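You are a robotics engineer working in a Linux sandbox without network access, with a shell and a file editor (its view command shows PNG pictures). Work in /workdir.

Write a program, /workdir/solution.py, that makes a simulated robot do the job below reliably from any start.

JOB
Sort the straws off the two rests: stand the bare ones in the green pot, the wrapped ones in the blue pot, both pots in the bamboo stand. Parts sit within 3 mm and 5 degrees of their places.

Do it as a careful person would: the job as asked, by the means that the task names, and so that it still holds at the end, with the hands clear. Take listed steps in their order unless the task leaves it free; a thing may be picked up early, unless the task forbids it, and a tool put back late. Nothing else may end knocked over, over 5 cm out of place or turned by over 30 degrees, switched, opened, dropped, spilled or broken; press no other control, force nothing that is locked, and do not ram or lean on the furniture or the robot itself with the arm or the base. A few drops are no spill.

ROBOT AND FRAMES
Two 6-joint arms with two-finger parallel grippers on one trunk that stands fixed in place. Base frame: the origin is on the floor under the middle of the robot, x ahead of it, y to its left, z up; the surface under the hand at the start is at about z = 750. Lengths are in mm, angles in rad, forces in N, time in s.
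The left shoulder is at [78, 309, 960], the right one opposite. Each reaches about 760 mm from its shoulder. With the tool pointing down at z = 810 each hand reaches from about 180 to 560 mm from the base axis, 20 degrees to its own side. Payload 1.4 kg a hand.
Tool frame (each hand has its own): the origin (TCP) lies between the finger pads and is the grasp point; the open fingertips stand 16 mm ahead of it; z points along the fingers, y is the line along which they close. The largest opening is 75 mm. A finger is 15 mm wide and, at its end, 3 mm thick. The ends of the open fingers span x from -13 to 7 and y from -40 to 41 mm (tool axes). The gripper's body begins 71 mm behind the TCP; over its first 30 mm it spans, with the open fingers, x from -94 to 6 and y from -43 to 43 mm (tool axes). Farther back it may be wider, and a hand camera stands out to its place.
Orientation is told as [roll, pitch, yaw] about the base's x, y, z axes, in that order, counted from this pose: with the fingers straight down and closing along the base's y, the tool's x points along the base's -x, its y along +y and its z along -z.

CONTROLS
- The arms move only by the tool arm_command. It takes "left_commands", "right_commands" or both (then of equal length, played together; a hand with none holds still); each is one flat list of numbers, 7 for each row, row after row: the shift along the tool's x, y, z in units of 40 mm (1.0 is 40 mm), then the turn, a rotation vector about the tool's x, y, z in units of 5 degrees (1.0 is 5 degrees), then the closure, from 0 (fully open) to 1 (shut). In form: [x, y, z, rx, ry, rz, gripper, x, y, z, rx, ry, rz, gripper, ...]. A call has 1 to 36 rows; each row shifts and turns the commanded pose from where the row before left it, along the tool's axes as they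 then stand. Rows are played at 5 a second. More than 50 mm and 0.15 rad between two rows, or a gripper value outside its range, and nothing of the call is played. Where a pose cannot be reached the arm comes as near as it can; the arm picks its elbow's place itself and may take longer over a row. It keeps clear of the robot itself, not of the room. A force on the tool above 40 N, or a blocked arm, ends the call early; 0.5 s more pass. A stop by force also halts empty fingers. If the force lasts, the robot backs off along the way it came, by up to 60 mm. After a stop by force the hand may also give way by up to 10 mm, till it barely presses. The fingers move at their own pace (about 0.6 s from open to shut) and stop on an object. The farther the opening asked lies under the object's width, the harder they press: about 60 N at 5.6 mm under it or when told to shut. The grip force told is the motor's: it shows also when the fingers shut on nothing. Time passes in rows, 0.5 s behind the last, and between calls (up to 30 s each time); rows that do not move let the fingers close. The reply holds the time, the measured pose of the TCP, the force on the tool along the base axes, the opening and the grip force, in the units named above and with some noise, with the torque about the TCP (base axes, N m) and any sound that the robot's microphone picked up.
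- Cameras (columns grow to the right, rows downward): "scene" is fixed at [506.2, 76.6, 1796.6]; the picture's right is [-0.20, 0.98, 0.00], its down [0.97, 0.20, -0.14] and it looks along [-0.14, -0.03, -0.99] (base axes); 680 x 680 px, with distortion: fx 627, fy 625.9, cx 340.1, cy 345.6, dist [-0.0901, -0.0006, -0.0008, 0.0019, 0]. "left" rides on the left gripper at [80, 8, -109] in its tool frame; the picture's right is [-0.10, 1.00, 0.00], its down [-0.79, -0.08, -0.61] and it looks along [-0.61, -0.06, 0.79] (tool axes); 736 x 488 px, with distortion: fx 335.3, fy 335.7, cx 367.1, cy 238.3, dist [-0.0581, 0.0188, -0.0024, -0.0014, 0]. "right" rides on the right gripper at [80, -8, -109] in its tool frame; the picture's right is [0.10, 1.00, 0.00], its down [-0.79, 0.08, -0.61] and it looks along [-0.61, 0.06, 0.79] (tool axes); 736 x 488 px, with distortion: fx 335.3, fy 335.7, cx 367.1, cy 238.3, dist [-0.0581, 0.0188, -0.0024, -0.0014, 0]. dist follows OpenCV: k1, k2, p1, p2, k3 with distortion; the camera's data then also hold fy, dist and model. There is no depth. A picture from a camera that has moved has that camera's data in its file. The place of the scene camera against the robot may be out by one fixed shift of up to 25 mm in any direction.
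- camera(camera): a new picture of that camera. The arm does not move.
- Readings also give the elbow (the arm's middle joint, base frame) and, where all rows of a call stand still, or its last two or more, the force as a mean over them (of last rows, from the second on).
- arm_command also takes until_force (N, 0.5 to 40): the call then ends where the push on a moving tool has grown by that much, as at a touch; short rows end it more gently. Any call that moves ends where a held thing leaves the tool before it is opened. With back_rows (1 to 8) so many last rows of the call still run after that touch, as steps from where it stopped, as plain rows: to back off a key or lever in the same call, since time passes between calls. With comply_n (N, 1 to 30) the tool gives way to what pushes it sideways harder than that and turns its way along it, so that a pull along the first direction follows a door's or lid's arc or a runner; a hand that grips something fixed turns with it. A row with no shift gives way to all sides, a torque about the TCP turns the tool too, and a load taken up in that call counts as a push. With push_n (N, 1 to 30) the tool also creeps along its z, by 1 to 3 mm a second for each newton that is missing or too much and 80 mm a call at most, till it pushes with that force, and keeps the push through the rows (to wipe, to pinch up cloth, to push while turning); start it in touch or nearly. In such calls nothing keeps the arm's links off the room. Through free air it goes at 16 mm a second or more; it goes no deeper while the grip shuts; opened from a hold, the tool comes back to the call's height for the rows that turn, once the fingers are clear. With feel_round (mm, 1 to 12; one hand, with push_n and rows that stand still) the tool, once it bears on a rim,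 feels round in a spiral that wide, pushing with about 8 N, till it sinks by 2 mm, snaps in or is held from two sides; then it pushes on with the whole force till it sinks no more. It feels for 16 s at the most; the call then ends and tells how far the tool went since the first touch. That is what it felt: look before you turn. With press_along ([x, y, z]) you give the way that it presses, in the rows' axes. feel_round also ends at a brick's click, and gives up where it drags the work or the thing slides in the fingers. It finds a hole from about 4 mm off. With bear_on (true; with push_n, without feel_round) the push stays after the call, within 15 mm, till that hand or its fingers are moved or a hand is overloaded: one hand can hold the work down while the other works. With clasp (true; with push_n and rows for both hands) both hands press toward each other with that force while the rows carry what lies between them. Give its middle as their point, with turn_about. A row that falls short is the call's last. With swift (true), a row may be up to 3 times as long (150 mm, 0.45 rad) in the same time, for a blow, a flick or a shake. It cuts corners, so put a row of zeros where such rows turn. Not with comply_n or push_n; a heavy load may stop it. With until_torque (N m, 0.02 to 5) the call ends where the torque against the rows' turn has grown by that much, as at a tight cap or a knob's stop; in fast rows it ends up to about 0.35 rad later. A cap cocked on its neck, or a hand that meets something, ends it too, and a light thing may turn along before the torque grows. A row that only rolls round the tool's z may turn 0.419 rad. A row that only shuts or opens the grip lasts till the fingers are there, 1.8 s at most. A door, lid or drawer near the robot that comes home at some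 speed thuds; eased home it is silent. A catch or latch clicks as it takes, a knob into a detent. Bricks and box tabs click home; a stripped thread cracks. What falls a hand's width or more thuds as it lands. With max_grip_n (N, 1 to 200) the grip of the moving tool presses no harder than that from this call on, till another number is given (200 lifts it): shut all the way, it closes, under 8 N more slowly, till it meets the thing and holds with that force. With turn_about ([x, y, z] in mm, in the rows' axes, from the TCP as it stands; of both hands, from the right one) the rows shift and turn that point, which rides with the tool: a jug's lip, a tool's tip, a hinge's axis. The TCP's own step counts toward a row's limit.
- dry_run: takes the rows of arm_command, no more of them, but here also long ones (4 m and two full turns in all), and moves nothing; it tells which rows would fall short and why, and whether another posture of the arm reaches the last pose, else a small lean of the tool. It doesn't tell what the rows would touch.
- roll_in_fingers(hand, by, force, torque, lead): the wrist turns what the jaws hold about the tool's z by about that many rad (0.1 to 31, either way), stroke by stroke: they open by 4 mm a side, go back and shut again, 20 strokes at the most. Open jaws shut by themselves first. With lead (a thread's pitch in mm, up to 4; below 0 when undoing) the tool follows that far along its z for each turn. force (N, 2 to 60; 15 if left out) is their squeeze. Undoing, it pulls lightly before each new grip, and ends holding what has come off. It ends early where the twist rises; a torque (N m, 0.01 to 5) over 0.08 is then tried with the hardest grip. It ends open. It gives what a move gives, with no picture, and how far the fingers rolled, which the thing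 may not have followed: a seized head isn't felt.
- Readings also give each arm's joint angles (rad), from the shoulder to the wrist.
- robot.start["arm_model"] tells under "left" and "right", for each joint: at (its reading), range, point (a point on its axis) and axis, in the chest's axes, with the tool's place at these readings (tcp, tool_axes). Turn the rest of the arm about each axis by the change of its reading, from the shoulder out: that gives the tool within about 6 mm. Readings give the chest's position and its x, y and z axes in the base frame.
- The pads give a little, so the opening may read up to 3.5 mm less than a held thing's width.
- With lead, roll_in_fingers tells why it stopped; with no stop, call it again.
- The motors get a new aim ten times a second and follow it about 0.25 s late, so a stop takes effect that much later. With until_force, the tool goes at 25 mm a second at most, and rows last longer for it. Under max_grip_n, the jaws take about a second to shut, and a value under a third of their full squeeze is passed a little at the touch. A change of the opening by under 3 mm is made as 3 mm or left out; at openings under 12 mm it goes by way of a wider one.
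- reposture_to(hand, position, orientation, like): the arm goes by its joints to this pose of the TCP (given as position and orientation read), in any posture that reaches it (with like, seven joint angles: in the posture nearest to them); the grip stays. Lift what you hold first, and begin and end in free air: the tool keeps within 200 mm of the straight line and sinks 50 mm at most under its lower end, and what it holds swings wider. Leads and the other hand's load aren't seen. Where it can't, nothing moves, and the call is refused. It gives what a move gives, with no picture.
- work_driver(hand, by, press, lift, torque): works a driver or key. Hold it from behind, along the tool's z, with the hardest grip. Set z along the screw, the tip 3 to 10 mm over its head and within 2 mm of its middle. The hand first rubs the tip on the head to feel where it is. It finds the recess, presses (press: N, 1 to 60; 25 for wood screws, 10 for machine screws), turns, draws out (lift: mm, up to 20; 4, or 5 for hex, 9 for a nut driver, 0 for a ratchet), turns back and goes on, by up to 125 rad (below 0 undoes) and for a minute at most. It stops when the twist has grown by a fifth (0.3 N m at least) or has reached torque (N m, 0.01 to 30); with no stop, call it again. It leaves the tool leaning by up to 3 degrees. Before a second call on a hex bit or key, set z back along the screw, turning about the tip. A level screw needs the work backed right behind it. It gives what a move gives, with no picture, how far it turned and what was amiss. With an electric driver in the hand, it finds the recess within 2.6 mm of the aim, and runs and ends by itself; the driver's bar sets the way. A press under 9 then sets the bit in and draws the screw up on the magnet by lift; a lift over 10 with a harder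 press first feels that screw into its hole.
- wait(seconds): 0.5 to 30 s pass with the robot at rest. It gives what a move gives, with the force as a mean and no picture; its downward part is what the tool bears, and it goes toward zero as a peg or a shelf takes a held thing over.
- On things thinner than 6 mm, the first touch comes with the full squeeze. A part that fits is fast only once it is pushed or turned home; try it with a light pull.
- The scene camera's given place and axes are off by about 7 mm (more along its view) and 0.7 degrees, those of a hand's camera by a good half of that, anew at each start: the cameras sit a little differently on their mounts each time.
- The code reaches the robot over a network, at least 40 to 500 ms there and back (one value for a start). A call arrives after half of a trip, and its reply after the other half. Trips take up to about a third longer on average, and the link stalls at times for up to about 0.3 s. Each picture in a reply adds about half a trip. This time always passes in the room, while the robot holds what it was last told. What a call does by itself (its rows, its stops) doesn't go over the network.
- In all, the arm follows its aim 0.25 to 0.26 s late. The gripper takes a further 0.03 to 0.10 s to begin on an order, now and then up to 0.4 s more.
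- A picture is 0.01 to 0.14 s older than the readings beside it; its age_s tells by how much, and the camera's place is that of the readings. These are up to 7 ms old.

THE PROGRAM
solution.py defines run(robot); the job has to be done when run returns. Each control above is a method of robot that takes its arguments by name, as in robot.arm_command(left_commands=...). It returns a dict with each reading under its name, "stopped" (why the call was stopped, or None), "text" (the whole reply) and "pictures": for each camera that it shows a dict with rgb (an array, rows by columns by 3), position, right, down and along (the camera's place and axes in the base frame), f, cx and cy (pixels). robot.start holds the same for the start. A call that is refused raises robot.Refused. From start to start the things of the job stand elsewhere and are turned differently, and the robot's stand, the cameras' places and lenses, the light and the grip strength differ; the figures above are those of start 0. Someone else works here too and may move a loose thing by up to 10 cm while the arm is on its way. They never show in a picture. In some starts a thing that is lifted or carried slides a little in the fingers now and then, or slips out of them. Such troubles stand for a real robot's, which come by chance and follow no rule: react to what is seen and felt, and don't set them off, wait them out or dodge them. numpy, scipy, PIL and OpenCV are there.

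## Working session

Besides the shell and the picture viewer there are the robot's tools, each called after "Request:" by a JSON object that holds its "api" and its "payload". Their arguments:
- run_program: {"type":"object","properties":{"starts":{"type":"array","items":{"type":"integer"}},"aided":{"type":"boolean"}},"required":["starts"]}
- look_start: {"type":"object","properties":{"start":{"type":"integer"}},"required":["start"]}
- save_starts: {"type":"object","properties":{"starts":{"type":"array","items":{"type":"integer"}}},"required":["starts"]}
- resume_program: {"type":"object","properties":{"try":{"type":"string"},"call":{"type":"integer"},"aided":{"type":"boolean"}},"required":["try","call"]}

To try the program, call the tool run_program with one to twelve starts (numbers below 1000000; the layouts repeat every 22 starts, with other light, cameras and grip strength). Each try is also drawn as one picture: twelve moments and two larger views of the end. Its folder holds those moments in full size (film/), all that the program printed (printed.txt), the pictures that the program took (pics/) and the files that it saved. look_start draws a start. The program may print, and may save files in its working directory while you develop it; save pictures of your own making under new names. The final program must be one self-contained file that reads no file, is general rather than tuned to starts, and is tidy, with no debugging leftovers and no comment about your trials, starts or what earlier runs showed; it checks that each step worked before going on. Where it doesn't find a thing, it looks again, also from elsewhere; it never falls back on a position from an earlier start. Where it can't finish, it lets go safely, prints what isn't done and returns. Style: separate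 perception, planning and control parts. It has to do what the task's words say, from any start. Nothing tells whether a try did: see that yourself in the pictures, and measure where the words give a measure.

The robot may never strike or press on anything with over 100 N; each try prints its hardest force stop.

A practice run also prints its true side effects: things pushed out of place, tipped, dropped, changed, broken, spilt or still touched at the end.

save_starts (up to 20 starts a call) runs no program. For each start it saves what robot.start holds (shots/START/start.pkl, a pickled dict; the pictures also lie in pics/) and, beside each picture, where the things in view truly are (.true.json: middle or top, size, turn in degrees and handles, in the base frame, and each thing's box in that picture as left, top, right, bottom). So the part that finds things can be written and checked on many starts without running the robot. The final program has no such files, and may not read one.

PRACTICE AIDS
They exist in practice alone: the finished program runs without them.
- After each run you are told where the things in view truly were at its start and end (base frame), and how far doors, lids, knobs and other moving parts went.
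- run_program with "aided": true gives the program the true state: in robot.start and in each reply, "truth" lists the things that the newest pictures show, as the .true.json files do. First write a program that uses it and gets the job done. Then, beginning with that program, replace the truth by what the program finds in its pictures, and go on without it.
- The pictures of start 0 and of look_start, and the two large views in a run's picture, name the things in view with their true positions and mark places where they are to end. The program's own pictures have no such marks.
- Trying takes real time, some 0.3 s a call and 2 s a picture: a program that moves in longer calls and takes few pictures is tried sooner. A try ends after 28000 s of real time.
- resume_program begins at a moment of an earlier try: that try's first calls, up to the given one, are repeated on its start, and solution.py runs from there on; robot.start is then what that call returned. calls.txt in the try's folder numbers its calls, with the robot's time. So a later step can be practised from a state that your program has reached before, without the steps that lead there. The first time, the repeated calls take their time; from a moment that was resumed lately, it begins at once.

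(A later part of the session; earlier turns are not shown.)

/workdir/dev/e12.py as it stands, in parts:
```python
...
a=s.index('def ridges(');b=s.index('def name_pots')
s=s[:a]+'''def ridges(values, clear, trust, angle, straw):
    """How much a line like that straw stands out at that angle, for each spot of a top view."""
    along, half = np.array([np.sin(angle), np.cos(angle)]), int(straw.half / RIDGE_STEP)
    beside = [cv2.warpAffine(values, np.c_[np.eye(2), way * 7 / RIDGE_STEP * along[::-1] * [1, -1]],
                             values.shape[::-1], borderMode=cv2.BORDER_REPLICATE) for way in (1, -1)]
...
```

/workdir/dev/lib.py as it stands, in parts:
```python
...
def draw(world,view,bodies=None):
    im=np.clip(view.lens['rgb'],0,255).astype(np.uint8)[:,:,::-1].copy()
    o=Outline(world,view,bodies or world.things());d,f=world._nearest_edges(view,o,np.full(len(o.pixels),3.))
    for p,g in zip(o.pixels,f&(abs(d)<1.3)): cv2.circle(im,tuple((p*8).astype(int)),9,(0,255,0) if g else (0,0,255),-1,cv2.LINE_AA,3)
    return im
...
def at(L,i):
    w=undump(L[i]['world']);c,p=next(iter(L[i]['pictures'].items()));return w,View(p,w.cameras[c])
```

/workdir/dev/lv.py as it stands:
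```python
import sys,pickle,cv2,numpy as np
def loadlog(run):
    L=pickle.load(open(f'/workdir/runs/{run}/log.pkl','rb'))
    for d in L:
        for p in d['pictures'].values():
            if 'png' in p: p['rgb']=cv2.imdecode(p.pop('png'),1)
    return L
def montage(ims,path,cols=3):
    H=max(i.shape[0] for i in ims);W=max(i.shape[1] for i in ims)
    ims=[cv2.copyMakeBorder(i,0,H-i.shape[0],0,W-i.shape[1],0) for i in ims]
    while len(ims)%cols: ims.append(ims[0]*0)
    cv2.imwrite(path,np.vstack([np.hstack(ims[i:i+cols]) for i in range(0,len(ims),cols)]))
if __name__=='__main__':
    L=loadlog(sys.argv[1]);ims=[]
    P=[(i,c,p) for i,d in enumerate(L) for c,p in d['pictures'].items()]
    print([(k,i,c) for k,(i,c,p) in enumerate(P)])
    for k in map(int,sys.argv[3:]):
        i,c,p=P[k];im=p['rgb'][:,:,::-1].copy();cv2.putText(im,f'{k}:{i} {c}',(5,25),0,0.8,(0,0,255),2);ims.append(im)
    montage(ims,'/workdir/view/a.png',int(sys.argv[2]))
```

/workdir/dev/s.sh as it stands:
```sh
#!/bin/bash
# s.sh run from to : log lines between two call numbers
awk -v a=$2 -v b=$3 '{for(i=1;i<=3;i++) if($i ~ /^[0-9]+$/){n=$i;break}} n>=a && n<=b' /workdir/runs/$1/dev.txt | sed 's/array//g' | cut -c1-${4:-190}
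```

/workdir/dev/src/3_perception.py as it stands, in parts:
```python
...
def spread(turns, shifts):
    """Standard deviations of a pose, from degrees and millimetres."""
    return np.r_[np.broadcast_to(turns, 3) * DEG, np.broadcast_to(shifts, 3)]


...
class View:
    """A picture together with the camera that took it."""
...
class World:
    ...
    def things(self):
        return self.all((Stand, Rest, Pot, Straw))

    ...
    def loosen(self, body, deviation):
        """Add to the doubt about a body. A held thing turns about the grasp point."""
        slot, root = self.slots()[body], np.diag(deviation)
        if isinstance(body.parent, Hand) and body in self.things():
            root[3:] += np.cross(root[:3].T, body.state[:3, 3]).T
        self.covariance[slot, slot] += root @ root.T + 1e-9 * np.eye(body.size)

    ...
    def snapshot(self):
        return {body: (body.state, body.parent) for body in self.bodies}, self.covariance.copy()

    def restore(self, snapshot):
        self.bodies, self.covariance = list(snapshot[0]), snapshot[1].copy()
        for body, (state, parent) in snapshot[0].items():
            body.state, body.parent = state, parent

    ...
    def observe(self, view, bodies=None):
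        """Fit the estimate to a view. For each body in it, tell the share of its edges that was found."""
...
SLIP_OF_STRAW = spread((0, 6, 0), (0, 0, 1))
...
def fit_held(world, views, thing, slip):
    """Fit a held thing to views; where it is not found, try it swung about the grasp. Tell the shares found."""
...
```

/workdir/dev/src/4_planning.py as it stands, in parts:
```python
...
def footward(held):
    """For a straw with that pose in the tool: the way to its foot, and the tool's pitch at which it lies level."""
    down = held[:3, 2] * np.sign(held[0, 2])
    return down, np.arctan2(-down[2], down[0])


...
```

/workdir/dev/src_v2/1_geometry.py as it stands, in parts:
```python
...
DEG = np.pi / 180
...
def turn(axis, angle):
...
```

```bash
cd /workdir/dev; cat harness.py lib.py t15.py; ./s.sh 010_start55 255 300 220
```

```text
import pickle,sys,traceback,time,copy
np.set_printoptions(precision=1,suppress=True,linewidth=170)
LOG=open('dev.txt','w')
def log(*a): print(*a,file=LOG,flush=True)
LIMIT=900
class Tap:
    def __init__(s,robot):
        s.r=robot;s.start=robot.start;s.Refused=robot.Refused;s.log=[];s.truth=None;s.job=None;s.rec('start',{},robot.start)
    def rec(s,name,args,r):
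        d={k:v for k,v in r.items() if k!='pictures'};d['pictures']={}
        for c,p in r.get('pictures',{}).items():
            p=dict(p);p['png']=cv2.imencode('.png',p.pop('rgb'))[1];d['pictures'][c]=p
        d['call']=name;d['args']=args;s.log.append(d)
        if s.job and r.get('pictures'): d['world']=dump(s.job.world)
        if 'truth' in r and r['pictures']: s.truth=r['truth']+(s.log[-2].get('truth',[]) if len(s.log)>1 and s.log[-2]['pictures'] else [])
        extra=[l for l in r['text'].split('\n') if not l.startswith(('left_','right_','clock','chest','truth','left joints','right joints','hardest press','stops so far')) and l.strip()]
        if name=='arm_command' and (extra or r['stopped']): log('   #',len(s.log)-1,r['stopped'],extra)
    def __getattr__(s,name):
        def f(**a):
            if len(s.log)>LIMIT: raise RuntimeError('call limit')
            r=getattr(s.r,name)(**a);s.rec(name,a,r);return r
        return f
def dump(w):
    B=list(w.bodies)
    return dict(cov=w.covariance.copy(),bodies=[(type(b).__name__,{k:(B.index(v) if k=='parent' and v in B else [x.wrapped for x in v] if k=='straws' else copy.copy(v)) for k,v in vars(b).items() if k!='parts'}) for b in B])
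def wrap(cls,name,before=None,after=None):
    f=getattr(cls,name)
    def g(s,*a,**k):
        if before: before(s,*a,**k)
        r=f(s,*a,**k)
        if after: after(s,r,*a,**k)
        return r
    setattr(cls,name,g)
_run=run
def run(robot):
    tap=Tap(robot);N=lambda:len(tap.log)-1
    def near(b,T=None):
        T=T or tap.truth
        if not T: return ''
        c=apply(b.pose,[0,0,74.2]) if isinstance(b,Pot) else b.place
        k='paper pot' if isinstance(b,Pot) else 'sleeved' if b.wrapped else 'bare'
        t=min([x for x in T if k in x['name']],key=lambda x:np.linalg.norm(x['centre']-c),default=None)
        return '' if t is None else 'true-est %s tilt %d/%.1f'%(t['centre']-c,min(t['tilt'],180-t['tilt']),np.arccos(min(1,abs(b.axis[2])))/DEG)
    def looked(s,sh,needed):
        held=[t for t in s.world.things() if isinstance(t.parent,Hand)]
        show=[t for t in sh if t in needed or t in held or sh[t]<FOUND]
        log(' ',N(),*tap.log[-1]['pictures'],' '.join('%s%s=%.2f'%('*'*(t in held),t.name.replace(' ','_'),sh[t]) for t in show),*[('lean %.1f '%(footward(t.state)[1]/DEG) if isinstance(t,Straw) and t in held else '')+near(t) for t in held+[t for t in needed if isinstance(t,(Pot,Straw))]])
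    wrap(Job,'__init__',after=lambda s,r,*a:setattr(tap,'job',s))
    wrap(Crew,'verify',before=looked)
    wrap(Job,'sort',before=lambda s,m,p:log('SORT',N(),m.hand.name,m.straw.name,'drop',m.drop,'relay'*bool(m.berth),'t=%.0f'%time.process_time()))
    wrap(Arm,'shut',after=lambda s,r,*a:log('  shut',N(),s.hand.opening,tap.log[-1][s.name+'_finger_force']))
    wrap(Job,'move_pot',before=lambda s,m:log('POT',N(),m.pot.name,m.hand.name,m.place),after=lambda s,r,m:log('  placed',apply(m.pot.pose,[0,0,74.2])-[0,0,74.2]-min([m.place] if m.place[2]<754 else s.world.all(Stand)[0].holes(),key=lambda h:np.linalg.norm(h-m.place))))
    wrap(Crew,'take_stock',before=lambda s:log('STOCK',N()),after=lambda s,r:log('  stock',len(s.world.all(Straw)),s.lost))
    wrap(Crew,'confirm',after=lambda s,r,st:log('  stray',N(),st.name,st.place,r,near(st)))
    wrap(Crew,'find',after=lambda s,r,t,v:log('  found',t.name,t.place))
    wrap(Job,'free_hands',before=lambda s:log('RECOVER',N()))
    _T=Trouble.__init__
    Trouble.__init__=lambda s,m:(_T(s,m),log('TROUBLE',N(),m))[0]
    sc=Baseline.strays
    def sc2(*a):
        for x,t in sc(*a): log('  cand',a[3],'%.1f'%x,t.place[:2].round());yield x,t
    Baseline.strays=sc2
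    if 'inject' in globals(): inject(tap)
    try: _run(tap)
    except Exception: log(traceback.format_exc());print(traceback.format_exc()[-600:])
    finally:
        log('cpu %.0f calls %d'%(time.process_time(),N()));pickle.dump(tap.log,open('log.pkl','wb'))
import sys,glob,pickle,json,time
sys.path.insert(0,'/workdir/dev')
for f in sorted(glob.glob('/workdir/dev/src/*.py')): exec(compile(open(f).read(),f,'exec'))
np.set_printoptions(precision=2,suppress=True,linewidth=170)
from lv import montage,loadlog
def load(s): return pickle.load(open(f'/workdir/shots/{s}/start.pkl','rb'))
from trk import truth
def draw(world,view,bodies=None):
    im=np.clip(view.lens['rgb'],0,255).astype(np.uint8)[:,:,::-1].copy()
    o=Outline(world,view,bodies or world.things());d,f=world._nearest_edges(view,o,np.full(len(o.pixels),3.))
    for p,g in zip(o.pixels,f&(abs(d)<1.3)): cv2.circle(im,tuple((p*8).astype(int)),9,(0,255,0) if g else (0,0,255),-1,cv2.LINE_AA,3)
    return im
STANDS={0:(445,20),4:(395,-80),5:(495,-30),6:(495,-130),9:(445,-30),10:(495,-80),11:(495,-30),13:(495,-30),16:(445,20),17:(445,-130),21:(445,-30)}
RESTS={7:[(412,225,-90)],10:[(562,-325,-95)],11:[(565,-270,-95)],12:[(410,190,-90)],18:[(490,190,-90)],19:[(385,180,-90)],20:[(480,150,-90)]}
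def trueworld(s):
    d=load(s);w=World(d);tr=truth(s%22)
    for h in w.hands.values(): h.joints=solve_joints(h.side,tool_pose([200,h.side*540,1000],h.side*60*DEG,10*DEG),NO_ERROR)
    if 'stand' not in tr: tr['stand']=('stand',np.r_[STANDS[s%22],-np.pi/2],None)
    for x,y,a in RESTS.get(s%22,[]): tr['restL' if y>0 else 'restR']=('rest',np.array([x,y,a*DEG]),None)
    for k,(kind,p,ex) in tr.items():
        T=shift(p[0],p[1],TABLE)@turn('z',p[2])
        b=w.add({'stand':Stand,'rest':Rest}.get(kind,Pot)(k,T),ON_TABLE)
        if kind=='rest':
            for u,c in zip(Rest.NOTCHES,'bwbbwb' if k=='restL' else 'wbwbbw'): w.add(Straw(c=='w',shift(u,0,Rest.STRAW_HEIGHT)@turn('x',np.pi/2),b),ON_TABLE)
        if kind in('green','blue'): b.colour=GREEN if kind=='green' else BLUE
    return w
def undump(d):
    w=World.__new__(World);w.covariance=d['cov'].copy();w.random=np.random.default_rng(0);w.bodies=[]
    for k,v in d['bodies']:
        b=Straw(v['wrapped'],None) if k=='Straw' else globals()[k].__new__(globals()[k]);vars(b).update(v);w.bodies.append(b)
    for b in w.bodies:
        if isinstance(b.parent,int): b.parent=w.bodies[b.parent]
        if isinstance(b,Pot): b.straws=[Straw(x,None) for x in b.straws]
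    w.hands={b.name:b for b in w.bodies if isinstance(b,Hand)}
    w.cameras={b.name.split()[0]:b for b in w.bodies if type(b) is Body}
    return w
def at(L,i):
    w=undump(L[i]['world']);c,p=next(iter(L[i]['pictures'].items()));return w,View(p,w.cameras[c])
from lib import *
for run,i,hn in (('009_start35',131,'right'),('009_start35',150,'right'),('009_start39',106,'left'),('009_start39',119,'left'),('009_start33',369,'right'),('009_start28',331,'right'),('009_start28',186,'right'),('009_start33',317,'right')):
    L=loadlog(run);w,v=at(L,i);w.observe(v)
    h=w.hands[hn]
    s=min(w.all(Straw),key=lambda s:abs(apply(inverse(h.pose),s.place)[1]));fit_lengthwise(w,v,s,20)
    pot=next(p for p in w.all(Pot) if p.colour==(BLUE if s.wrapped else GREEN))
    m=plan_straw(w,s,pot,[h],5)
    print(run,i,s.name,s.place,'pot',pot.place,stretch(h,pot.place))
    if m is None: print('  none',len(list(straw_grasps(w,h,s,2.5))));continue
    held=inverse(m.grasp)@s.pose
    print('  drop',m.drop,'held',held[:3,3],footward(held)[1]/DEG,'berth',m.berth and m.berth[1][:3,3])
    k=next(k for k in range(i,i+20) if 'max_grip_n' in L[k]['args']);w.note(L[k])
    held2=pinched(inverse(h.pose)@s.pose);print('  real',held2[:3,3],footward(held2)[1]/DEG)
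    if not m.berth: continue
    w.put(s,h.pose@held2,IN_FINGERS,h);room=Room(w,h,STRAW_OPENING)
    for hh in (held,held2):
      for way in (1,-1):
        target=m.berth[1]
        pose = tool_pose(np.zeros(3), bearing(way * target[:3, 2]), footward(hh)[1])
        pose = shift(*(target[:3, 3] - apply(pose, hh[:3, 3]))) @ pose
        js=[room.joints(p) for p in (pose,above(pose,12),above(pose,30),above(pose,60))]
        if js[0] is not None: print('   ',pose[:3,3],[None if j is None else round(room.gap(j),1) for j in js])
  256 right rest=1.00 wrapped_straw=1.00 
  shut 262 6.7 31.7
  265 right rest=1.00 *wrapped_straw=1.00 lean 30.8 
SORT 269 right wrapped straw drop 62  t=69
  271 right rest=1.00 wrapped_straw=1.00 
  shut 277 7.0 11.1
  281 left *wrapped_straw=0.61 blue_pot=0.95 lean 73.4  
TROUBLE 281 there is no place for the wrapped straw
RECOVER 281
STOCK 281
  cand True 0.0 [724.  34.]
  cand False 0.5 [ 868. -560.]
TROUBLE 284 there is no place for the wrapped straw
RECOVER 284
STOCK 284
  cand True 0.0 [684.  22.]
  cand False 0.5 [ 896. -492.]
TROUBLE 285 there is no place for the wrapped straw
RECOVER 285
TROUBLE 285 there is no place for the wrapped straw
RECOVER 285
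STOCK 285
  cand True 0.0 [730.   4.]
  cand False 0.6 [434.   6.]
TROUBLE 286 there is no place for the wrapped straw
RECOVER 286
TROUBLE 286 there is no place for the wrapped straw
RECOVER 286
STOCK 286
  cand True 0.0 [748. -18.]
  cand False 0.6 [742. 528.]
TROUBLE 287 there is no place for the wrapped straw
RECOVER 287
STOCK 287
  cand True 0.0 [720.  26.]
  cand False 0.6 [720. 174.]
STOCK 288
  cand True 0.0 [732. -12.]
  cand False 0.6 [ 898. -492.]
TROUBLE 289 there is no place for the wrapped straw
RECOVER 289
TROUBLE 289 there is no place for the wrapped straw
RECOVER 289
STOCK 289
  cand True 0.0 [698.  34.]
  cand False 0.6 [898. 226.]
TROUBLE 290 there is no place for the wrapped straw
RECOVER 290
TROUBLE 290 there is no place for the wrapped straw
RECOVER 290
STOCK 290
  cand True 0.0 [736.  -2.]
  cand False 0.5 [882. 314.]
TROUBLE 291 there is no place for the wrapped straw
RECOVER 291
STOCK 291
  cand True 0.0 [ 568. -200.]
  cand False 0.7 [ 596. -678.]
STOCK 292
  cand True 0.0 [ 568. -200.]
  cand False 0.5 [ 378. -344.]
RECOVER 293
TROUBLE 293 there is no place for the wrapped straw
```

```bash
cd /workdir/dev; cat v.py t8.py; python v.py 010_start55 2 1.0 271 280 281 285; ls ../runs/010_start55; cat ../runs/010_start55/calls.txt | sed -n 268,295p | cut -c1-160
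```

```text
from lib import *
run=sys.argv[1];L=loadlog(run);ims=[];sc=float(sys.argv[3])
for i in map(int,sys.argv[4:]):
    while not L[i]['pictures']: i+=1
    for c,p in L[i]['pictures'].items():
        im=p['rgb'][:,:,::-1].copy();cv2.putText(im,f'{i} {c}',(5,25),0,0.8,(0,0,255),2);ims.append(cv2.resize(im,None,fx=sc,fy=sc,interpolation=cv2.INTER_AREA))
montage(ims,'/workdir/view/a.png',int(sys.argv[2]))
from lib import *
L=loadlog(sys.argv[1]);ims=[]
for i in map(int,sys.argv[2:]):
    w,v=at(L,i);sh=w.observe(v);print(i,{b.name:round(s,2) for b,s in sh.items()})
    ims.append(draw(w,v))
montage(ims,'/workdir/view/a.png',2)
calls.txt
dev.txt
film
film.png
log.pkl
pics
printed.txt
solution.py
268 559.4 s arm_command
269 561.6 s arm_command
270 563.3 s arm_command
271 563.4 s camera
272 565.1 s arm_command
273 566.5 s arm_command
274 567.7 s arm_command
275 569.1 s arm_command
276 570.3 s arm_command
277 573.1 s arm_command
278 575.5 s arm_command
279 582.7 s arm_command
280 582.8 s camera
281 583.0 s camera
282 591.9 s arm_command
283 598.3 s arm_command
284 598.4 s camera
285 603.7 s camera
286 609.4 s camera
287 615.7 s camera
288 621.7 s camera
289 627.0 s camera
290 633.0 s camera
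291 638.9 s camera
292 644.7 s camera
293 649.9 s camera
```

View /workdir/view/a.png

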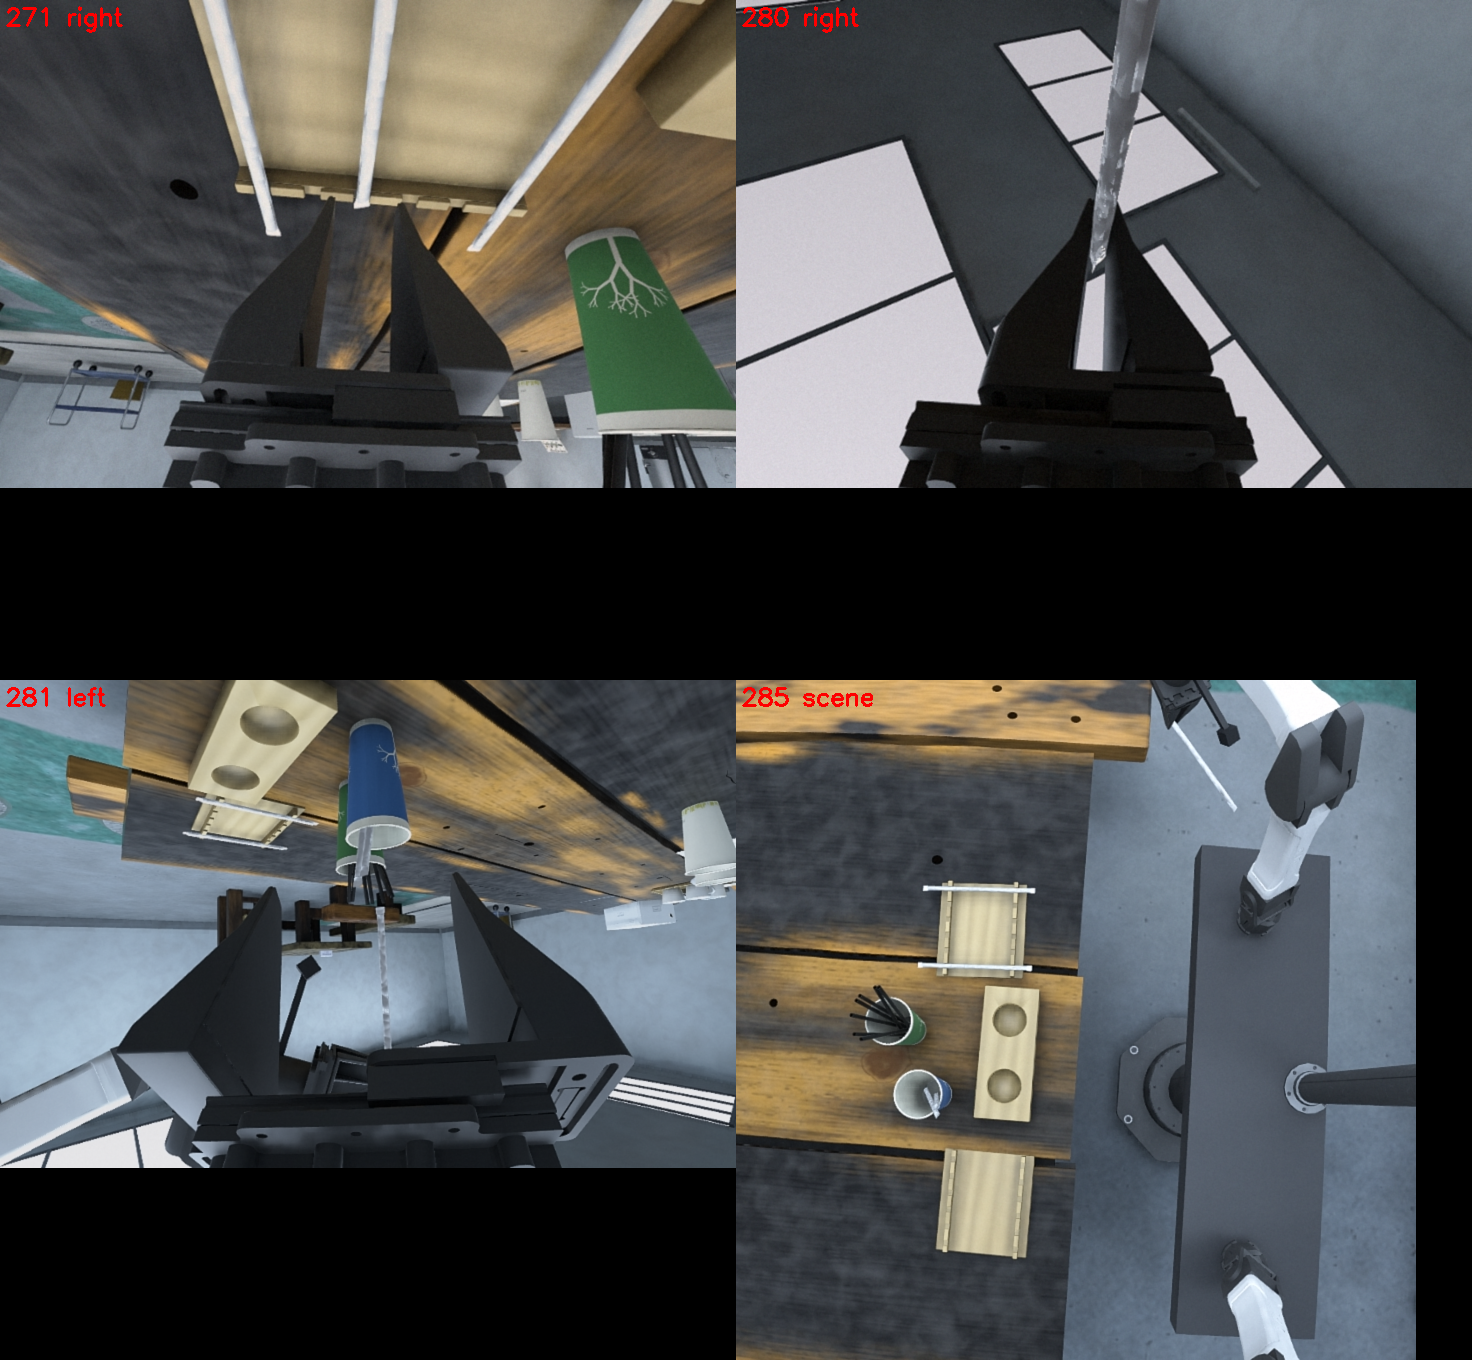

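```bash
cd /workdir/dev; cat src/3_perception.py | sed -n 1,400p
```

```text
# ============================================================================
# Perception: pictures, the estimate of the world, and finding things
# ============================================================================


def spread(turns, shifts):
    """Standard deviations of a pose, from degrees and millimetres."""
    return np.r_[np.broadcast_to(turns, 3) * DEG, np.broadcast_to(shifts, 3)]


def picture_pose(picture):
    return from_axes([picture["right"], picture["down"], picture["along"]], picture["position"])


def read_pose(reply, hand):
    pose = shift(*reply[hand + "_position"])
    pose[:3, :3] = Rotation.from_euler("xyz", reply[hand + "_orientation"]).as_matrix()
    return pose @ TOOL_DOWN


class View:
    """A picture together with the camera that took it."""

    def __init__(self, picture, camera):
        self.lens, self.camera = picture, camera
        self.rgb = cv2.GaussianBlur(np.asarray(picture["rgb"], np.float32), (0, 0), 0.7)
        red, green, blue = np.moveaxis(self.rgb, -1, 0)
        self.channels = ((red + green + blue) / 3, blue, 2 * (green - np.maximum(red, blue)), 1.5 * blue - 2 * red)

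    def project(self, points):
        """Pixels of points in the world; far outside the picture for those that it cannot show."""
        local = apply(inverse(self.camera.pose), points)
        x, y = np.moveaxis(local[..., :2] / np.maximum(local[..., 2:], 1), -1, 0)
        k1, k2, p1, p2, _ = self.lens["dist"]
        square = x * x + y * y
        gain = 1 + k1 * square + k2 * square ** 2
        pixels = np.stack([self.lens["f"] * (x * gain + 2 * p1 * x * y + p2 * (square + 2 * x * x)) + self.lens["cx"],
                           self.lens["fy"] * (y * gain + 2 * p2 * x * y + p1 * (square + 2 * y * y)) + self.lens["cy"]], -1)
        return np.where(((local[..., 2] > 20) & (square < 2.2))[..., None], pixels, -1e3)

    def inside(self, pixels, border=4):
        return ((pixels > border) & (pixels < np.array(self.rgb.shape[1::-1]) - border - 1)).all(-1)

    def sample(self, channel, pixels):
        return map_coordinates(self.channels[channel], [pixels[..., 1], pixels[..., 0]], order=1, mode="nearest")

    def shows(self, points, hidden):
        """Which points fall in the picture, on pixels that are not hidden."""
        pixels = self.project(points)
        columns, rows = np.moveaxis(np.clip(pixels, 0, np.array(hidden.shape[::-1]) - 1).round().astype(int), -1, 0)
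        return self.inside(pixels) & ~hidden[rows, columns]

    def steps(self, pixels, normals, channels, reach):
        """The rise in brightness across each edge, at offsets up to the reach along its normal."""
        offsets = np.arange(-reach - 1, reach + 1.01, 0.5)
        tangents = normals[:, ::-1] * [1, -1]
        spots = (pixels[:, None, None] + offsets[:, None, None] * normals[:, None, None]
                 + np.array([-1.5, 0, 1.5])[:, None] * tangents[:, None, None])
        profiles = np.zeros(spots.shape[:2])
        for channel in np.unique(channels):
            profiles[channels == channel] = self.sample(int(channel), spots[channels == channel]).mean(-1)
        return offsets[2:-2], profiles[:, 4:] - profiles[:, :-4]


class Outline:
    """The edges that some bodies should show in a view, and how they shift with the unknowns."""

    def __init__(self, world, view, bodies):
        eye = view.camera.place
        rows, owners = [], []
        for index, body in enumerate(bodies):
            pose = body.pose
            local = body.edges(apply(inverse(pose), eye))
            rows.append(np.hstack([apply(pose, local[:, :3]), local[:, 3:6] @ pose[:3, :3].T,
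                                   local[:, 6:9] @ pose[:3, :3].T, local[:, 9:], local[:, 2:3]]))
            owners += [index] * len(local)
        rows, owners = np.vstack(rows), np.array(owners, int)
        shown = world.visible(view, rows[:, :3], [bodies[index] for index in owners])
        rows, self.owners = rows[shown], owners[shown]
        points, self.channels = rows[:, :3], rows[:, 9]
        self.pixels = view.project(points)
        flow = np.stack([view.project(points + 0.1 * axis) - self.pixels for axis in np.eye(3)], -1) / 0.1
        self.normals = unit(np.einsum("nij,nj->ni", flow, rows[:, 3:6])[:, ::-1] * [1, -1])
        self.normals *= np.sign(np.einsum("ni,nij,nj->n", self.normals, flow, rows[:, 6:9]))[:, None]
        gradient = np.einsum("ni,nij->nj", self.normals, flow)
        self.jacobian = np.zeros((len(points), len(world.covariance)))
        for body, slot in world.slots().items():
            carried = np.array([body in other.lineage() for other in bodies], float)[self.owners]
            sign = carried - (body in view.camera.lineage())
            if sign.any():
                twists = np.hstack([np.cross(points - body.place, gradient), gradient])
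                self.jacobian[:, slot] = sign[:, None] * twists @ body.motion()
        # Each body may look thicker or thinner than its model, more so toward one end.
        swell = np.eye(len(bodies))[self.owners] * [body.slack for body in bodies] * np.linalg.norm(gradient, axis=1)[:, None]
        self.swell = np.hstack([swell, swell * rows[:, 10:] / 80])


class World:
    """A Kalman filter over the poses of all things and cameras and the errors of both arms."""

    EDGE_NOISE, EDGE_STEP, INLIER = 0.8, 7.0, 1.3

    def __init__(self, start):
        self.bodies, self.covariance = [], np.zeros((0, 0))
        self.random = np.random.default_rng(0)
        self.hands = {name: self.add(Hand(name), ERROR_SPREAD) for name in HANDS}
        self.note(start)
        scene = Body("scene", picture_pose(start["pictures"]["scene"]))
        self.cameras = {"scene": self.add(scene, spread(0.7, 14))}
        for name, hand in self.hands.items():
            mount = inverse(read_pose(start, name)) @ picture_pose(start["pictures"][name])
            self.cameras[name] = self.add(Body(name + " camera", mount, hand), spread(0.3, 3.5))

    def note(self, reply):
        for name, hand in self.hands.items():
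            hand.joints = np.delete(np.array(reply[name + "_joint angles"], float), 2)
            hand.opening = float(np.clip(reply[name + "_grip_width"], 0, FULL_OPENING))

    def all(self, kind):
        return [body for body in self.bodies if isinstance(body, kind)]

    def things(self):
        return self.all((Stand, Rest, Pot, Straw))

    def other(self, hand):
        return next(other for other in self.hands.values() if other is not hand)

    def held(self, hand):
        return next((thing for thing in self.things() if thing.parent is hand), None)

    def slots(self):
        ends = np.cumsum([body.size for body in self.bodies])
        return {body: slice(end - body.size, end) for body, end in zip(self.bodies, ends)}

    def add(self, body, deviation):
        self.bodies.append(body)
        self.covariance = np.pad(self.covariance, (0, body.size))
        self.loosen(body, deviation)
        return body

    def remove(self, body):
        slot = self.slots()[body]
        self.covariance = np.delete(np.delete(self.covariance, slot, 0), slot, 1)
        self.bodies.remove(body)

    def loosen(self, body, deviation):
        """Add to the doubt about a body. A held thing turns about the grasp point."""
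        slot, root = self.slots()[body], np.diag(deviation)
        if isinstance(body.parent, Hand) and body in self.things():
            root[3:] += np.cross(root[:3].T, body.state[:3, 3]).T
        self.covariance[slot, slot] += root @ root.T + 1e-9 * np.eye(body.size)

    def put(self, body, pose, deviation, parent=None, source=None):
        """Give a body a new pose. It shares the errors of the source: the camera or hand that told the pose."""
        if body in self.bodies:
            self.remove(body)
        body.parent, body.state = parent, pose if parent is None else inverse(parent.pose) @ pose
        self.add(body, deviation)
        slots, sharing = self.slots(), np.eye(len(self.covariance))
        for link in source.lineage() if source else []:
            motion = link.motion()
            motion[3:] += np.cross(motion[:3].T, body.place - link.place).T
            sharing[slots[body], slots[link]] = motion * (deviation > 0)[:, None]
        self.covariance = sharing @ self.covariance @ sharing.T
        return body

    def snapshot(self):
        return {body: (body.state, body.parent) for body in self.bodies}, self.covariance.copy()

    def restore(self, snapshot):
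        self.bodies, self.covariance = list(snapshot[0]), snapshot[1].copy()
        for body, (state, parent) in snapshot[0].items():
            body.state, body.parent = state, parent

    def visible(self, view, points, owners=None):
        """Which points lie in the picture with nothing known in front of them."""
        shown = view.inside(view.project(points))
        eye = view.camera.place
        owners = [None] * len(points) if owners is None else owners
        solids = [(body, body.pose, part) for body in self.things() for part in body.parts]
        for hand in self.hands.values():
            own = view.camera.parent is hand
            pose = hand.pose
            solids += [(hand, pose, part) for part in (hand.parts[:-2] if own else hand.parts)]
            solids += [] if own else [(hand, *link) for link in hand.links(hand.joints)]
        for body, pose, part in solids:
            subject = shown & np.array([owner is not body and not isinstance(owner, Fingers) for owner in owners], bool)
            margin = 0.7 if not isinstance(body, Hand) else 1.5 if view.camera.parent is body else 6.0
            back = inverse(pose)
            shown[subject] = ~part.blocks(apply(back, points[subject]), apply(back, eye), margin)
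        return shown

    def observe(self, view, bodies=None):
        """Fit the estimate to a view. For each body in it, tell the share of its edges that was found."""
        bodies = self.things() if bodies is None else bodies
        if view.camera.parent is not None:
            self._renew_remainder(view.camera.parent)
        before = self.snapshot()
        shares = self._fit(view, bodies)
        missed = [body for body, share in shares.items() if share < FOUND]
        if missed:
            self.restore(before)
            others = [body for body in shares if body not in missed]
            if others:
                self._fit(view, others)
        return shares

    def _renew_remainder(self, hand):
        index = np.arange(len(self.covariance))[self.slots()[hand]][REMAINDER]
        self.covariance[index, :] = self.covariance[:, index] = 0
        self.covariance[index, index] = ERROR_SPREAD[REMAINDER] ** 2
        hand.state = np.r_[hand.state[:REMAINDER.start], NO_ERROR[REMAINDER]]

    def _fit(self, view, bodies):
        root = np.linalg.cholesky(self.covariance)
        slots, states = self.slots(), {body: body.state for body in self.bodies}

        def outline_at(guess):
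            step = root @ guess
            for body, slot in slots.items():
                body.state = body.moved(states[body], step[slot])
            return Outline(self, view, bodies)

        guess = np.zeros(len(root))
        outline = outline_at(guess)
        if len(outline.pixels) < 8:
            return {}
        for scale in (1.0, 0.3):
            if len(outline.pixels) >= 8:
                guess = guess + scale * self._search(view, outline, outline.jacobian @ root * scale)
                outline = outline_at(guess)
        swelling = np.zeros(2 * len(bodies))
        doubt = np.diag(np.r_[np.full(len(root), 0.01), swelling + 0.3])
        for width in (6.0, 4.0, 3.0, 2.5):
            slopes = np.hstack([outline.jacobian @ root, outline.swell])
            widths = np.minimum(np.hypot(width, 2 * np.sqrt(((slopes @ doubt) * slopes).sum(1))), 10)
            offsets, found = self._nearest_edges(view, outline, widths)
            step = np.zeros(len(doubt))
            for _ in range(5):
                weights = found / (1 + ((offsets - slopes @ step) * 4 / widths) ** 2) / self.EDGE_NOISE ** 2
                doubt = np.linalg.inv(slopes.T @ (slopes * weights[:, None]) + np.eye(len(doubt)))
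                step = doubt @ (slopes.T @ (weights * offsets) - np.r_[guess, swelling])
            guess, swelling = guess + step[:len(root)], swelling + step[len(root):]
            outline = outline_at(guess)
            outline.pixels += outline.normals * (outline.swell @ swelling)[:, None]
        covariance = root @ doubt[:len(root), :len(root)] @ root.T
        self.covariance = (covariance + covariance.T) / 2
        offsets, found = self._nearest_edges(view, outline, np.full(len(outline.pixels), 3.0))
        found &= abs(offsets) < self.INLIER
        return {body: found[outline.owners == index].mean() for index, body in enumerate(bodies)
                if (outline.owners == index).sum() >= 10}

    def _search(self, view, outline, slopes):
        """Seek, by ever narrower random draws, the step that lays the most edges on the picture's."""
        reach = int(min(3 * np.linalg.norm(slopes, axis=1).max(), 70))
        if reach < 4:
            return np.zeros(slopes.shape[1])
        offsets, steps = view.steps(outline.pixels, outline.normals, outline.channels, reach + 6)
        steps = np.clip(steps, 0, 30)
        ways = np.linalg.svd(slopes, full_matrices=False)[2][:10]
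        slopes, rows = slopes @ ways.T, np.arange(len(steps))
        mean, scatter = np.zeros(len(ways)), np.eye(len(ways))
        for blur in (9, 7, 5, 3, 2)[0 if reach > 15 else 2:]:
            support = gaussian_filter1d(maximum_filter1d(steps, 2 * blur + 1, axis=1), blur, axis=1)
            draws = self.random.multivariate_normal(mean, scatter, 2500 if reach > 15 else 600)
            columns = np.clip(((draws @ slopes.T - offsets[0]) * 2).round().astype(int), 0, len(offsets) - 1)
            scores = support[rows, columns].mean(1) - 0.02 * (draws ** 2).sum(1)
            best = draws[np.argsort(-scores)[:40]]
            mean, scatter = best[:10].mean(0), 1.5 * np.cov(best.T)
        return mean @ ways

    def _nearest_edges(self, view, outline, widths):
        offsets, steps = view.steps(outline.pixels, outline.normals, outline.channels, 12)
        peaks = (steps[:, 1:-1] >= steps[:, :-2]) & (steps[:, 1:-1] >= steps[:, 2:])
        nearness = np.exp(-0.5 * (offsets[1:-1] / widths[:, None]) ** 2)
        best = (steps[:, 1:-1] * peaks * nearness).argmax(1) + 1
        before, peak, after = (steps[np.arange(len(steps)), best + k] for k in (-1, 0, 1))
        offset = offsets[best] + 0.5 * np.clip(0.5 * (before - after) / np.minimum(before - 2 * peak + after, -1e-6), -1, 1)
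        return offset, (peak > self.EDGE_STEP) & (abs(offset) < 1.5 * widths)


FOUND, WELL_FOUND = 0.45, 0.6  # shares of its edges that show a thing to be where it was expected
ON_TABLE = spread((0, 0, 3), (6, 6, 0))
ON_STAND = spread((2, 2, 0), (6, 6, 1))
IN_NOTCH = spread((0.1, 0, 0.4), (0.7, 6, 0.2))
FLAT, PROPPED = spread((0, 0, 2), (4, 4, 0)), spread((1.5, 1.5, 2), (5, 5, 2.5))
IN_FINGERS = spread((0.5, 1.5, 0.5), (1.5, 0.4, 1.5))
SLIP_OF_STRAW = spread((0, 6, 0), (0, 0, 1))
SLIP_OF_POT = spread((0.7, 2.5, 0.3), (3, 0.3, 2))
NUDGE = spread(0, (1, 1, 0))
STRAY_HINT, STRAY_PLAIN = 1.8, 3.5  # scores worth a closer look, if a straw is missing and if none is
WORK_AREA = ((200.0, 900.0), (-700.0, 700.0))
TOP_STEP, RIDGE_STEP = 2.5, 2.0  # mm to a pixel in views laid flat


def top_view(view, hidden, height, area, channel=GREY, step=TOP_STEP):
    """The view laid flat on a level plane: values, where they are not hidden, and the plane's points."""
    xs, ys = np.meshgrid(np.arange(*area[0], step), np.arange(*area[1], step), indexing="ij")
    points = np.stack([xs, ys, np.full(xs.shape, TABLE + height)], -1)
    return view.sample(channel, view.project(points)).astype(np.float32), view.shows(points, hidden), points


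def cover(world, view, things=()):
    """The pixels that the arms and the given things cover."""
    solids = [(thing.pose, part) for thing in things for part in thing.parts]
    for hand in world.hands.values():
        own = view.camera.parent is hand
        solids += [(hand.pose, part) for part in (hand.parts[:-3] if own else hand.parts)]
        solids += [] if own else hand.links(hand.joints)
    mask, back = np.zeros(view.rgb.shape[:2], np.uint8), inverse(view.camera.pose)
    for pose, part in solids:
        corners = apply(back @ pose, part.corners)
        if corners[:, 2].min() > 5:
            pixels = corners[:, :2] / corners[:, 2:] * view.lens["f"] + [view.lens["cx"], view.lens["cy"]]
            exact = view.project(apply(pose, part.corners))
            pixels = np.where(exact > -1e3, exact, pixels)
            cv2.fillConvexPoly(mask, cv2.convexHull(pixels.round().astype(np.int32)), 1)
    return cv2.dilate(mask, np.ones((5, 5), np.uint8)) > 0


def clutter(world):
    """The things that hide the table, or that could be taken for a stray straw."""
    return world.all((Pot, Straw)) + [Sheaf(pot) for pot in world.all(Pot) if pot.straws]


def ground_height(world, point):
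    """The height of what a pot would stand on at that point."""
    for stand in world.all(Stand):
        if np.linalg.norm((stand.holes() - point)[:, :2], axis=1).min() < 14:
            return TABLE + stand.HOLE_FLOOR
        if stand.distance(np.array([[*point[:2], TABLE + 10]]))[0] < 0:
            return TABLE + stand.HEIGHT
    return TABLE


def candidates(world, view, kind, area, count):
    """Poses on the table at which the view from above is most like that kind of thing."""
    rim = 60 if kind is Pot else 150
    area = [(low - rim, high + rim) for low, high in area]
    values, clear, points = top_view(view, cover(world, view), kind.PATTERN_HEIGHT, area, WHITE if kind is Pot else GREY)
    if not clear.any():
        return []
    values[~clear] = np.median(values[clear])
    values += world.random.normal(0, 3, values.shape).astype(np.float32)
    half = int(rim / TOP_STEP)
    xs, ys = np.mgrid[-half:half + 1, -half:half + 1] * TOP_STEP
    scores = []
    for angle in kind.PATTERN_TURNS:
        pattern, counts = kind.pattern(xs * np.cos(angle) + ys * np.sin(angle), ys * np.cos(angle) - xs * np.sin(angle))
        scores.append(cv2.matchTemplate(values, pattern.astype(np.float32), cv2.TM_CCOEFF_NORMED,
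                                        mask=counts.astype(np.float32)))
    scores, points = np.nan_to_num(scores), points[half:-half, half:-half]
    poses = []
    while len(poses) < count and scores.max() > 0.4:
        angle, row, column = np.unravel_index(scores.argmax(), scores.shape)
        poses.append(shift(*points[row, column, :2], TABLE) @ turn("z", kind.PATTERN_TURNS[angle]))
        scores[:, np.linalg.norm(points - points[row, column], axis=-1) < 45] = 0
    return poses


def try_pose(world, view, body, pose):
    """The share of its edges that a standing body shows near a rough pose, and the estimate that goes with it."""
    height = ground_height(world, pose[:3, 3]) if isinstance(body, Pot) else TABLE
    if body in world.bodies and pose[:3, 0] @ body.pose[:3, 0] < 0:
        pose = pose @ turn("z", np.pi)
    before, best = world.snapshot(), (0, None)
    for offset in (0, *body.NEAR_MISSES):
        world.put(body, shift(z=height - TABLE) @ pose @ shift(offset), ON_TABLE if height == TABLE else ON_STAND,
                  source=view.camera)
        share = world.observe(view, [body]).get(body, 0)
        if share > best[0]:
            best = share, world.snapshot()
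        world.restore(before)
        if not 0.3 < best[0] < 0.97:
            break
    return best


def locate(world, view, body, area=WORK_AREA):
    """Find a stand, a rest or a pot anywhere in the area, and enter it in the world."""
    rivals = [other.place for other in world.all(type(body)) if other is not body]
    best = FOUND + 0.1, None
    for pose in candidates(world, view, type(body), area, 3 + len(rivals)):
        if all(np.linalg.norm(pose[:2, 3] - place[:2]) > 60 for place in rivals):
            trial = try_pose(world, view, body, pose)
            if trial[0] > best[0] + (0.15 if best[1] else 0):
                best = trial
    if best[1]:
        world.restore(best[1])
    return best[1] is not None


def notch_contents(world, view, rest):
    """For each notch of a rest seen from above: "bare", "wrapped", "empty", or None where that is not plain."""
    contents, hidden = [], cover(world, view, [thing for thing in clutter(world) if thing.parent is not rest])
    for notch in rest.NOTCHES:
        line = np.array([[notch, y, rest.STRAW_HEIGHT] for y in np.linspace(-45, 45, 13)])
        points = apply(rest.pose, [line + [offset, 0, 0] for offset in (0, -11, 11)])
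        seen = view.shows(points[0], hidden)
        if seen.sum() < 5:
```

```bash
cd /workdir/dev; cat src/3_perception.py | sed -n 401,572p
```

```text
            contents.append(None)
            continue
        middle, *beside = view.sample(WHITE, view.project(points))[:, seen]
        ratio = np.median(middle / np.maximum(np.max(beside, axis=0), 1))
        contents.append("bare" if ratio < 0.78 else "wrapped" if ratio > 1.1 else "empty" if 0.92 < ratio < 1.07 else None)
    return contents


def wall_colour(world, view, pot):
    """GREEN or BLUE if the pot's wall clearly shows that colour in the view."""
    facing = bearing(apply(inverse(pot.pose), view.camera.place))
    points = apply(pot.pose, np.vstack([ring(pot.radius(z), z, facing + np.linspace(-0.6, 0.6, 5))
                                        for z in range(30, 125, 12)]))
    points = points[world.visible(view, points, [pot] * len(points))]
    if len(points) < 12:
        return None
    columns, rows = view.project(points).round().astype(int).T
    red, green, blue = np.median(view.rgb[rows, columns], axis=0) + 1
    if green > 1.2 * red and green > 1.1 * blue:
        return GREEN
    return BLUE if blue > 1.45 * red and blue > 1.15 * green else None


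def fit_lengthwise(world, view, straw, reach):
    """Slide a straw's estimate along its axis to where the view shows its ends."""
    along = np.arange(-straw.half - reach, straw.half + reach + 1)
    line = straw.place + along[:, None] * straw.axis
    across = (straw.radius + 3) * unit(np.cross(straw.axis, view.camera.place - straw.place))
    middle, *beside = straw.sign * view.sample(straw.channel, view.project(np.array([line, line + across, line - across])))
    shown = world.visible(view, line, [straw] * len(line))
    core = shown & (abs(along) < straw.half - reach)
    if core.sum() < 20:
        return
    # Where the ground is as dark or as bright as the straw, the view tells nothing.
    ground = np.max(beside, axis=0)
    expected = np.median(middle[core]) - ground
    weights = np.clip(expected / straw.contrast - 1, 0, 1) * shown
    evidence = weights * np.clip(4 * (middle - ground) / np.maximum(expected, 1) - 1, -1, 1)
    offsets = np.arange(-reach, reach + 1)
    scores = np.convolve(evidence, np.ones(int(2 * straw.half) + 1), "valid") - 0.25 * abs(offsets)
    straw.state = straw.state @ shift(z=offsets[scores.argmax()])


def fit_held(world, views, thing, slip):
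    """Fit a held thing to views; where it is not found, try it swung about the grasp. Tell the shares found."""
    before, best, snapshot = world.snapshot(), None, None
    for swing in (0, 0, 2, -2, 4, -4, 6, -6):
        world.restore(before)
        thing.state = turn("y", swing * slip[1]) @ thing.state
        world.loosen(thing, slip if best is None else 1.5 * slip + spread(0.7, 1.5))
        shares = {}
        for view in views:
            shares.update(world.observe(view))
        if best is None or shares.get(thing, 0) > max(best[thing] + 0.1, WELL_FOUND):
            best, snapshot = shares, world.snapshot()
        if best.get(thing, 1) > (WELL_FOUND if swing == 0 else 0.85):
            break
    world.restore(snapshot)
    return best


def ridges(values, weights, angle, straw):
    """How much a line like that straw stands out at that angle, for each spot of a top view."""
    along, half = np.array([np.sin(angle), np.cos(angle)]), int(straw.half / RIDGE_STEP)
    beside = [cv2.warpAffine(values, np.c_[np.eye(2), way * 7 / RIDGE_STEP * along[::-1] * [1, -1]],
                             values.shape[::-1], borderMode=cv2.BORDER_REPLICATE) for way in (1, -1)]
    if straw.wrapped:
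        contrast = (values - np.maximum(*beside) - 15) / 2
    else:  # a shadow on a bright ground is not dark enough
        contrast = np.minimum(*beside) - values - 0.5 * np.maximum(values - 60, 0)
    kernel = np.zeros((2 * half + 1, 2 * half + 1), np.float32)
    cv2.line(kernel, *[tuple((half + way * half * along).round().astype(int).tolist()) for way in (1, -1)], 1)
    return cv2.filter2D((np.clip(contrast, -4, 16) * weights).astype(np.float32), -1, kernel / kernel.sum())


class Baseline:
    """The scene camera's picture of the table without stray straws, as far as it has been seen."""

    def __init__(self, view, hidden):
        self.view, self.hidden = view, hidden

    def extend(self, view, hidden):
        rgb = np.where(hidden[..., None], self.view.lens["rgb"], view.lens["rgb"])
        self.view, self.hidden = View(dict(view.lens, rgb=rgb), view.camera), self.hidden & hidden

    def follow(self, scene, before, after):
        """Allow for a thing that has moved, given the pixels that it covered before and after."""
        before, after = (cv2.dilate(mask.astype(np.uint8), np.ones((13, 13))) > 0 for mask in (before, after))
        self.hidden = self.hidden | before
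        self.extend(scene, ~after)

    def strays(self, world, scene, wrapped, unseen):
        """The likeliest straws of one kind that the scene shows and the baseline does not, with a score each.

        Spots that the baseline has not seen count with the weight given as unseen.
        """
        model = Straw(wrapped, None)
        flat = functools.partial(top_view, height=5.0, area=WORK_AREA, channel=model.channel, step=RIDGE_STEP)
        values, clear, points = flat(scene, cover(world, scene, clutter(world)))
        before, seen, _ = flat(self.view, self.hidden)
        weights = np.where(seen, 1.0, unseen)
        for rest in world.all(Rest):
            local, eye = (apply(inverse(rest.pose), spots) for spots in (points, scene.camera.place))
            plate = (abs(local[..., :2]) < (rest.HALF_X - 10, rest.RIB_OFFSET - 10)).all(-1)
            border = (abs(local[..., :2]) < (rest.HALF_X + 4, rest.HALF_Y + 4)).all(-1) & ~plate
            weights[plate], seen[plate] = 1, False
            weights[border & (wrapped | ~seen)] = 0
            clear &= ~np.any([rib.blocks(local, eye, 3) for rib in rest.parts[1:]], axis=0)
        for straw in world.all(Straw):
            clear &= ~straw.beside(points)
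        angles = np.arange(0, 180, 2.5) * DEG
        scores = np.array([ridges(values, clear * weights, angle, model)
                           - cv2.dilate(ridges(before, clear * weights * seen, angle, model), np.ones((3, 3))).clip(0)
                           for angle in angles])
        for _ in range(3):
            angle, row, column = np.unravel_index(scores.argmax(), scores.shape)
            straw = Straw(wrapped, shift(*points[row, column]) @ turn("z", angles[angle]) @ turn("y", np.pi / 2))
            score, scores[:, straw.beside(points, 2.0)] = scores.max(), 0
            yield score, straw
            scores[:, straw.beside(points)] = 0  # the caller may have measured it better


def bed(world, view, straw):
    """Enter a stray straw that the view showed, resting on whatever is under its line."""
    along, heading = np.arange(-straw.half, straw.half + 1, 3), bearing(straw.axis)
    line = straw.place * [1, 1, 0] + along[:, None] * ring(1.0, 0.0, [heading]) + TABLE * UP
    heights, ground = np.arange(1.0, Stand.HEIGHT), np.zeros(len(along))
    for thing in world.all((Stand, Rest, Straw)):
        if thing is not straw:
            inside = thing.distance(line[:, None] + heights[:, None] * UP) < 0.5
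            ground = np.maximum(ground, (inside * heights).max(1))
    slopes = np.linspace(-0.4, 0.4, 161)
    levels = (ground - slopes[:, None] * along).max(1) + 0.1 * abs(slopes)
    pose = (shift(*straw.place[:2], TABLE + levels.min() + straw.radius) @ turn("z", heading)
            @ turn("y", np.pi / 2 - np.arctan(slopes[levels.argmin()])))
    world.put(straw, pose, PROPPED if ground.any() else FLAT, source=view.camera)


def runs_along(world, straw):
    """Whether a supposed straw is rather a rib or another straw."""
    line = np.linspace(*straw.ends(), 40)
    solids = [(rest.pose, rib) for rest in world.all(Rest) for rib in rest.parts[1:]]
    solids += [(other.pose, other.parts[0]) for other in world.all(Straw) if other is not straw]
    return any(np.mean(part.distance(apply(inverse(pose), line - 4 * UP)) < 1.5) > 0.5 for pose, part in solids)


def name_pots(world, view, shares):
    """Give the pots that the view shows their colour."""
    for pot in world.all(Pot):
        colour = wall_colour(world, view, pot)
        if pot.colour is None and colour not in [other.colour for other in world.all(Pot)]:
            pot.colour, pot.name = colour, "green pot" if colour == GREEN else "blue pot"


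def pinched(held):
    """The pose in the tool that a straw or a pot takes when the fingers close on it."""
    axis = unit(held[:3, 2] * [1, 0, 1])
    return from_axes([np.cross([0, 1, 0], axis), [0, 1, 0], axis], held[:3, 3] * [1, 0, 1])


def enters(straw, pot):
    """Whether the straw's lower end is inside the pot."""
    foot = min(apply(inverse(pot.pose), straw.ends()), key=lambda end: end[2])
    return foot[2] < pot.HEIGHT and np.hypot(foot[0], foot[1]) < pot.radius(foot[2]) + 6


def sits(pot, hole, tolerance):
    """Whether the pot stands upright in the hole, its middle that near the hole's axis."""
    offset = apply(pot.pose, pot.HEIGHT / 2 * UP) - hole - pot.HEIGHT / 2 * UP
    return np.hypot(offset[0], offset[1]) < tolerance and abs(offset[2]) < 3 and pot.axis[2] > np.cos(3 * DEG)
```

```bash
cd /workdir/dev; cat > t19.py <<'E'
from lib import *
run,i=sys.argv[1],int(sys.argv[2])
L=loadlog(run);w,v=at(L,i)
c2,p2=next(iter(L[i+1]['pictures'].items()));v2=View(p2,w.cameras[c2])
s=next(t for t in w.things() if isinstance(t.parent,Hand))
print('before',s.state[:3,3],footward(s.state)[1]/DEG)
ims=[draw(w,v),draw(w,v2)]
before=w.snapshot();slip=SLIP_OF_STRAW
for k,swing in enumerate((0,0,2,-2,4,-4,6,-6)):
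    w.restore(before);s.state=turn('y',swing*slip[1])@s.state
    w.loosen(s,slip if k==0 else 1.5*slip+spread(0.7,1.5))
    out=[]
    for vv in (v,v2):
        sh=w.observe(vv);out.append((round(sh.get(s,-1),2),round(footward(s.state)[1]/DEG,1)))
    print(swing,out,s.state[:3,3])
w.restore(before);print(fit_held(w,[v,v2],s,slip).get(s))
ims+=[draw(w,v),draw(w,v2)]
montage(ims,'/workdir/view/a.png',2)
E
python t19.py 010_start55 280
```

```text
before [ 78.9    0.   -21.22] 20.477733059792943
0 [(np.float64(0.38), np.float64(20.5)), (np.float64(0.5), np.float64(20.7))] [ 79.09  -0.02 -20.5 ]
0 [(np.float64(0.44), np.float64(20.5)), (np.float64(0.45), np.float64(21.6))] [ 79.03   0.03 -19.36]
2 [(np.float64(0.33), np.float64(32.5)), (np.float64(0.4), np.float64(32.5))] [ 72.76   0.   -37.16]
-2 [(np.float64(0.48), np.float64(29.4)), (np.float64(0.4), np.float64(29.4))] [ 79.98  -0.13 -33.64]
4 [(np.float64(0.58), np.float64(73.3)), (-1, np.float64(73.3))] [ 36.31  -3.92 -84.27]
-4 [(np.float64(0.46), np.float64(28.2)), (np.float64(0.5), np.float64(24.0))] [ 87.23   1.36 -21.97]
6 [(np.float64(0.38), np.float64(56.5)), (-1, np.float64(56.9))] [ 50.89   0.   -63.93]
-6 [(np.float64(0.36), np.float64(-15.5)), (-1, np.float64(-15.5))] [76.32 -0.   29.17]
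0.5
```

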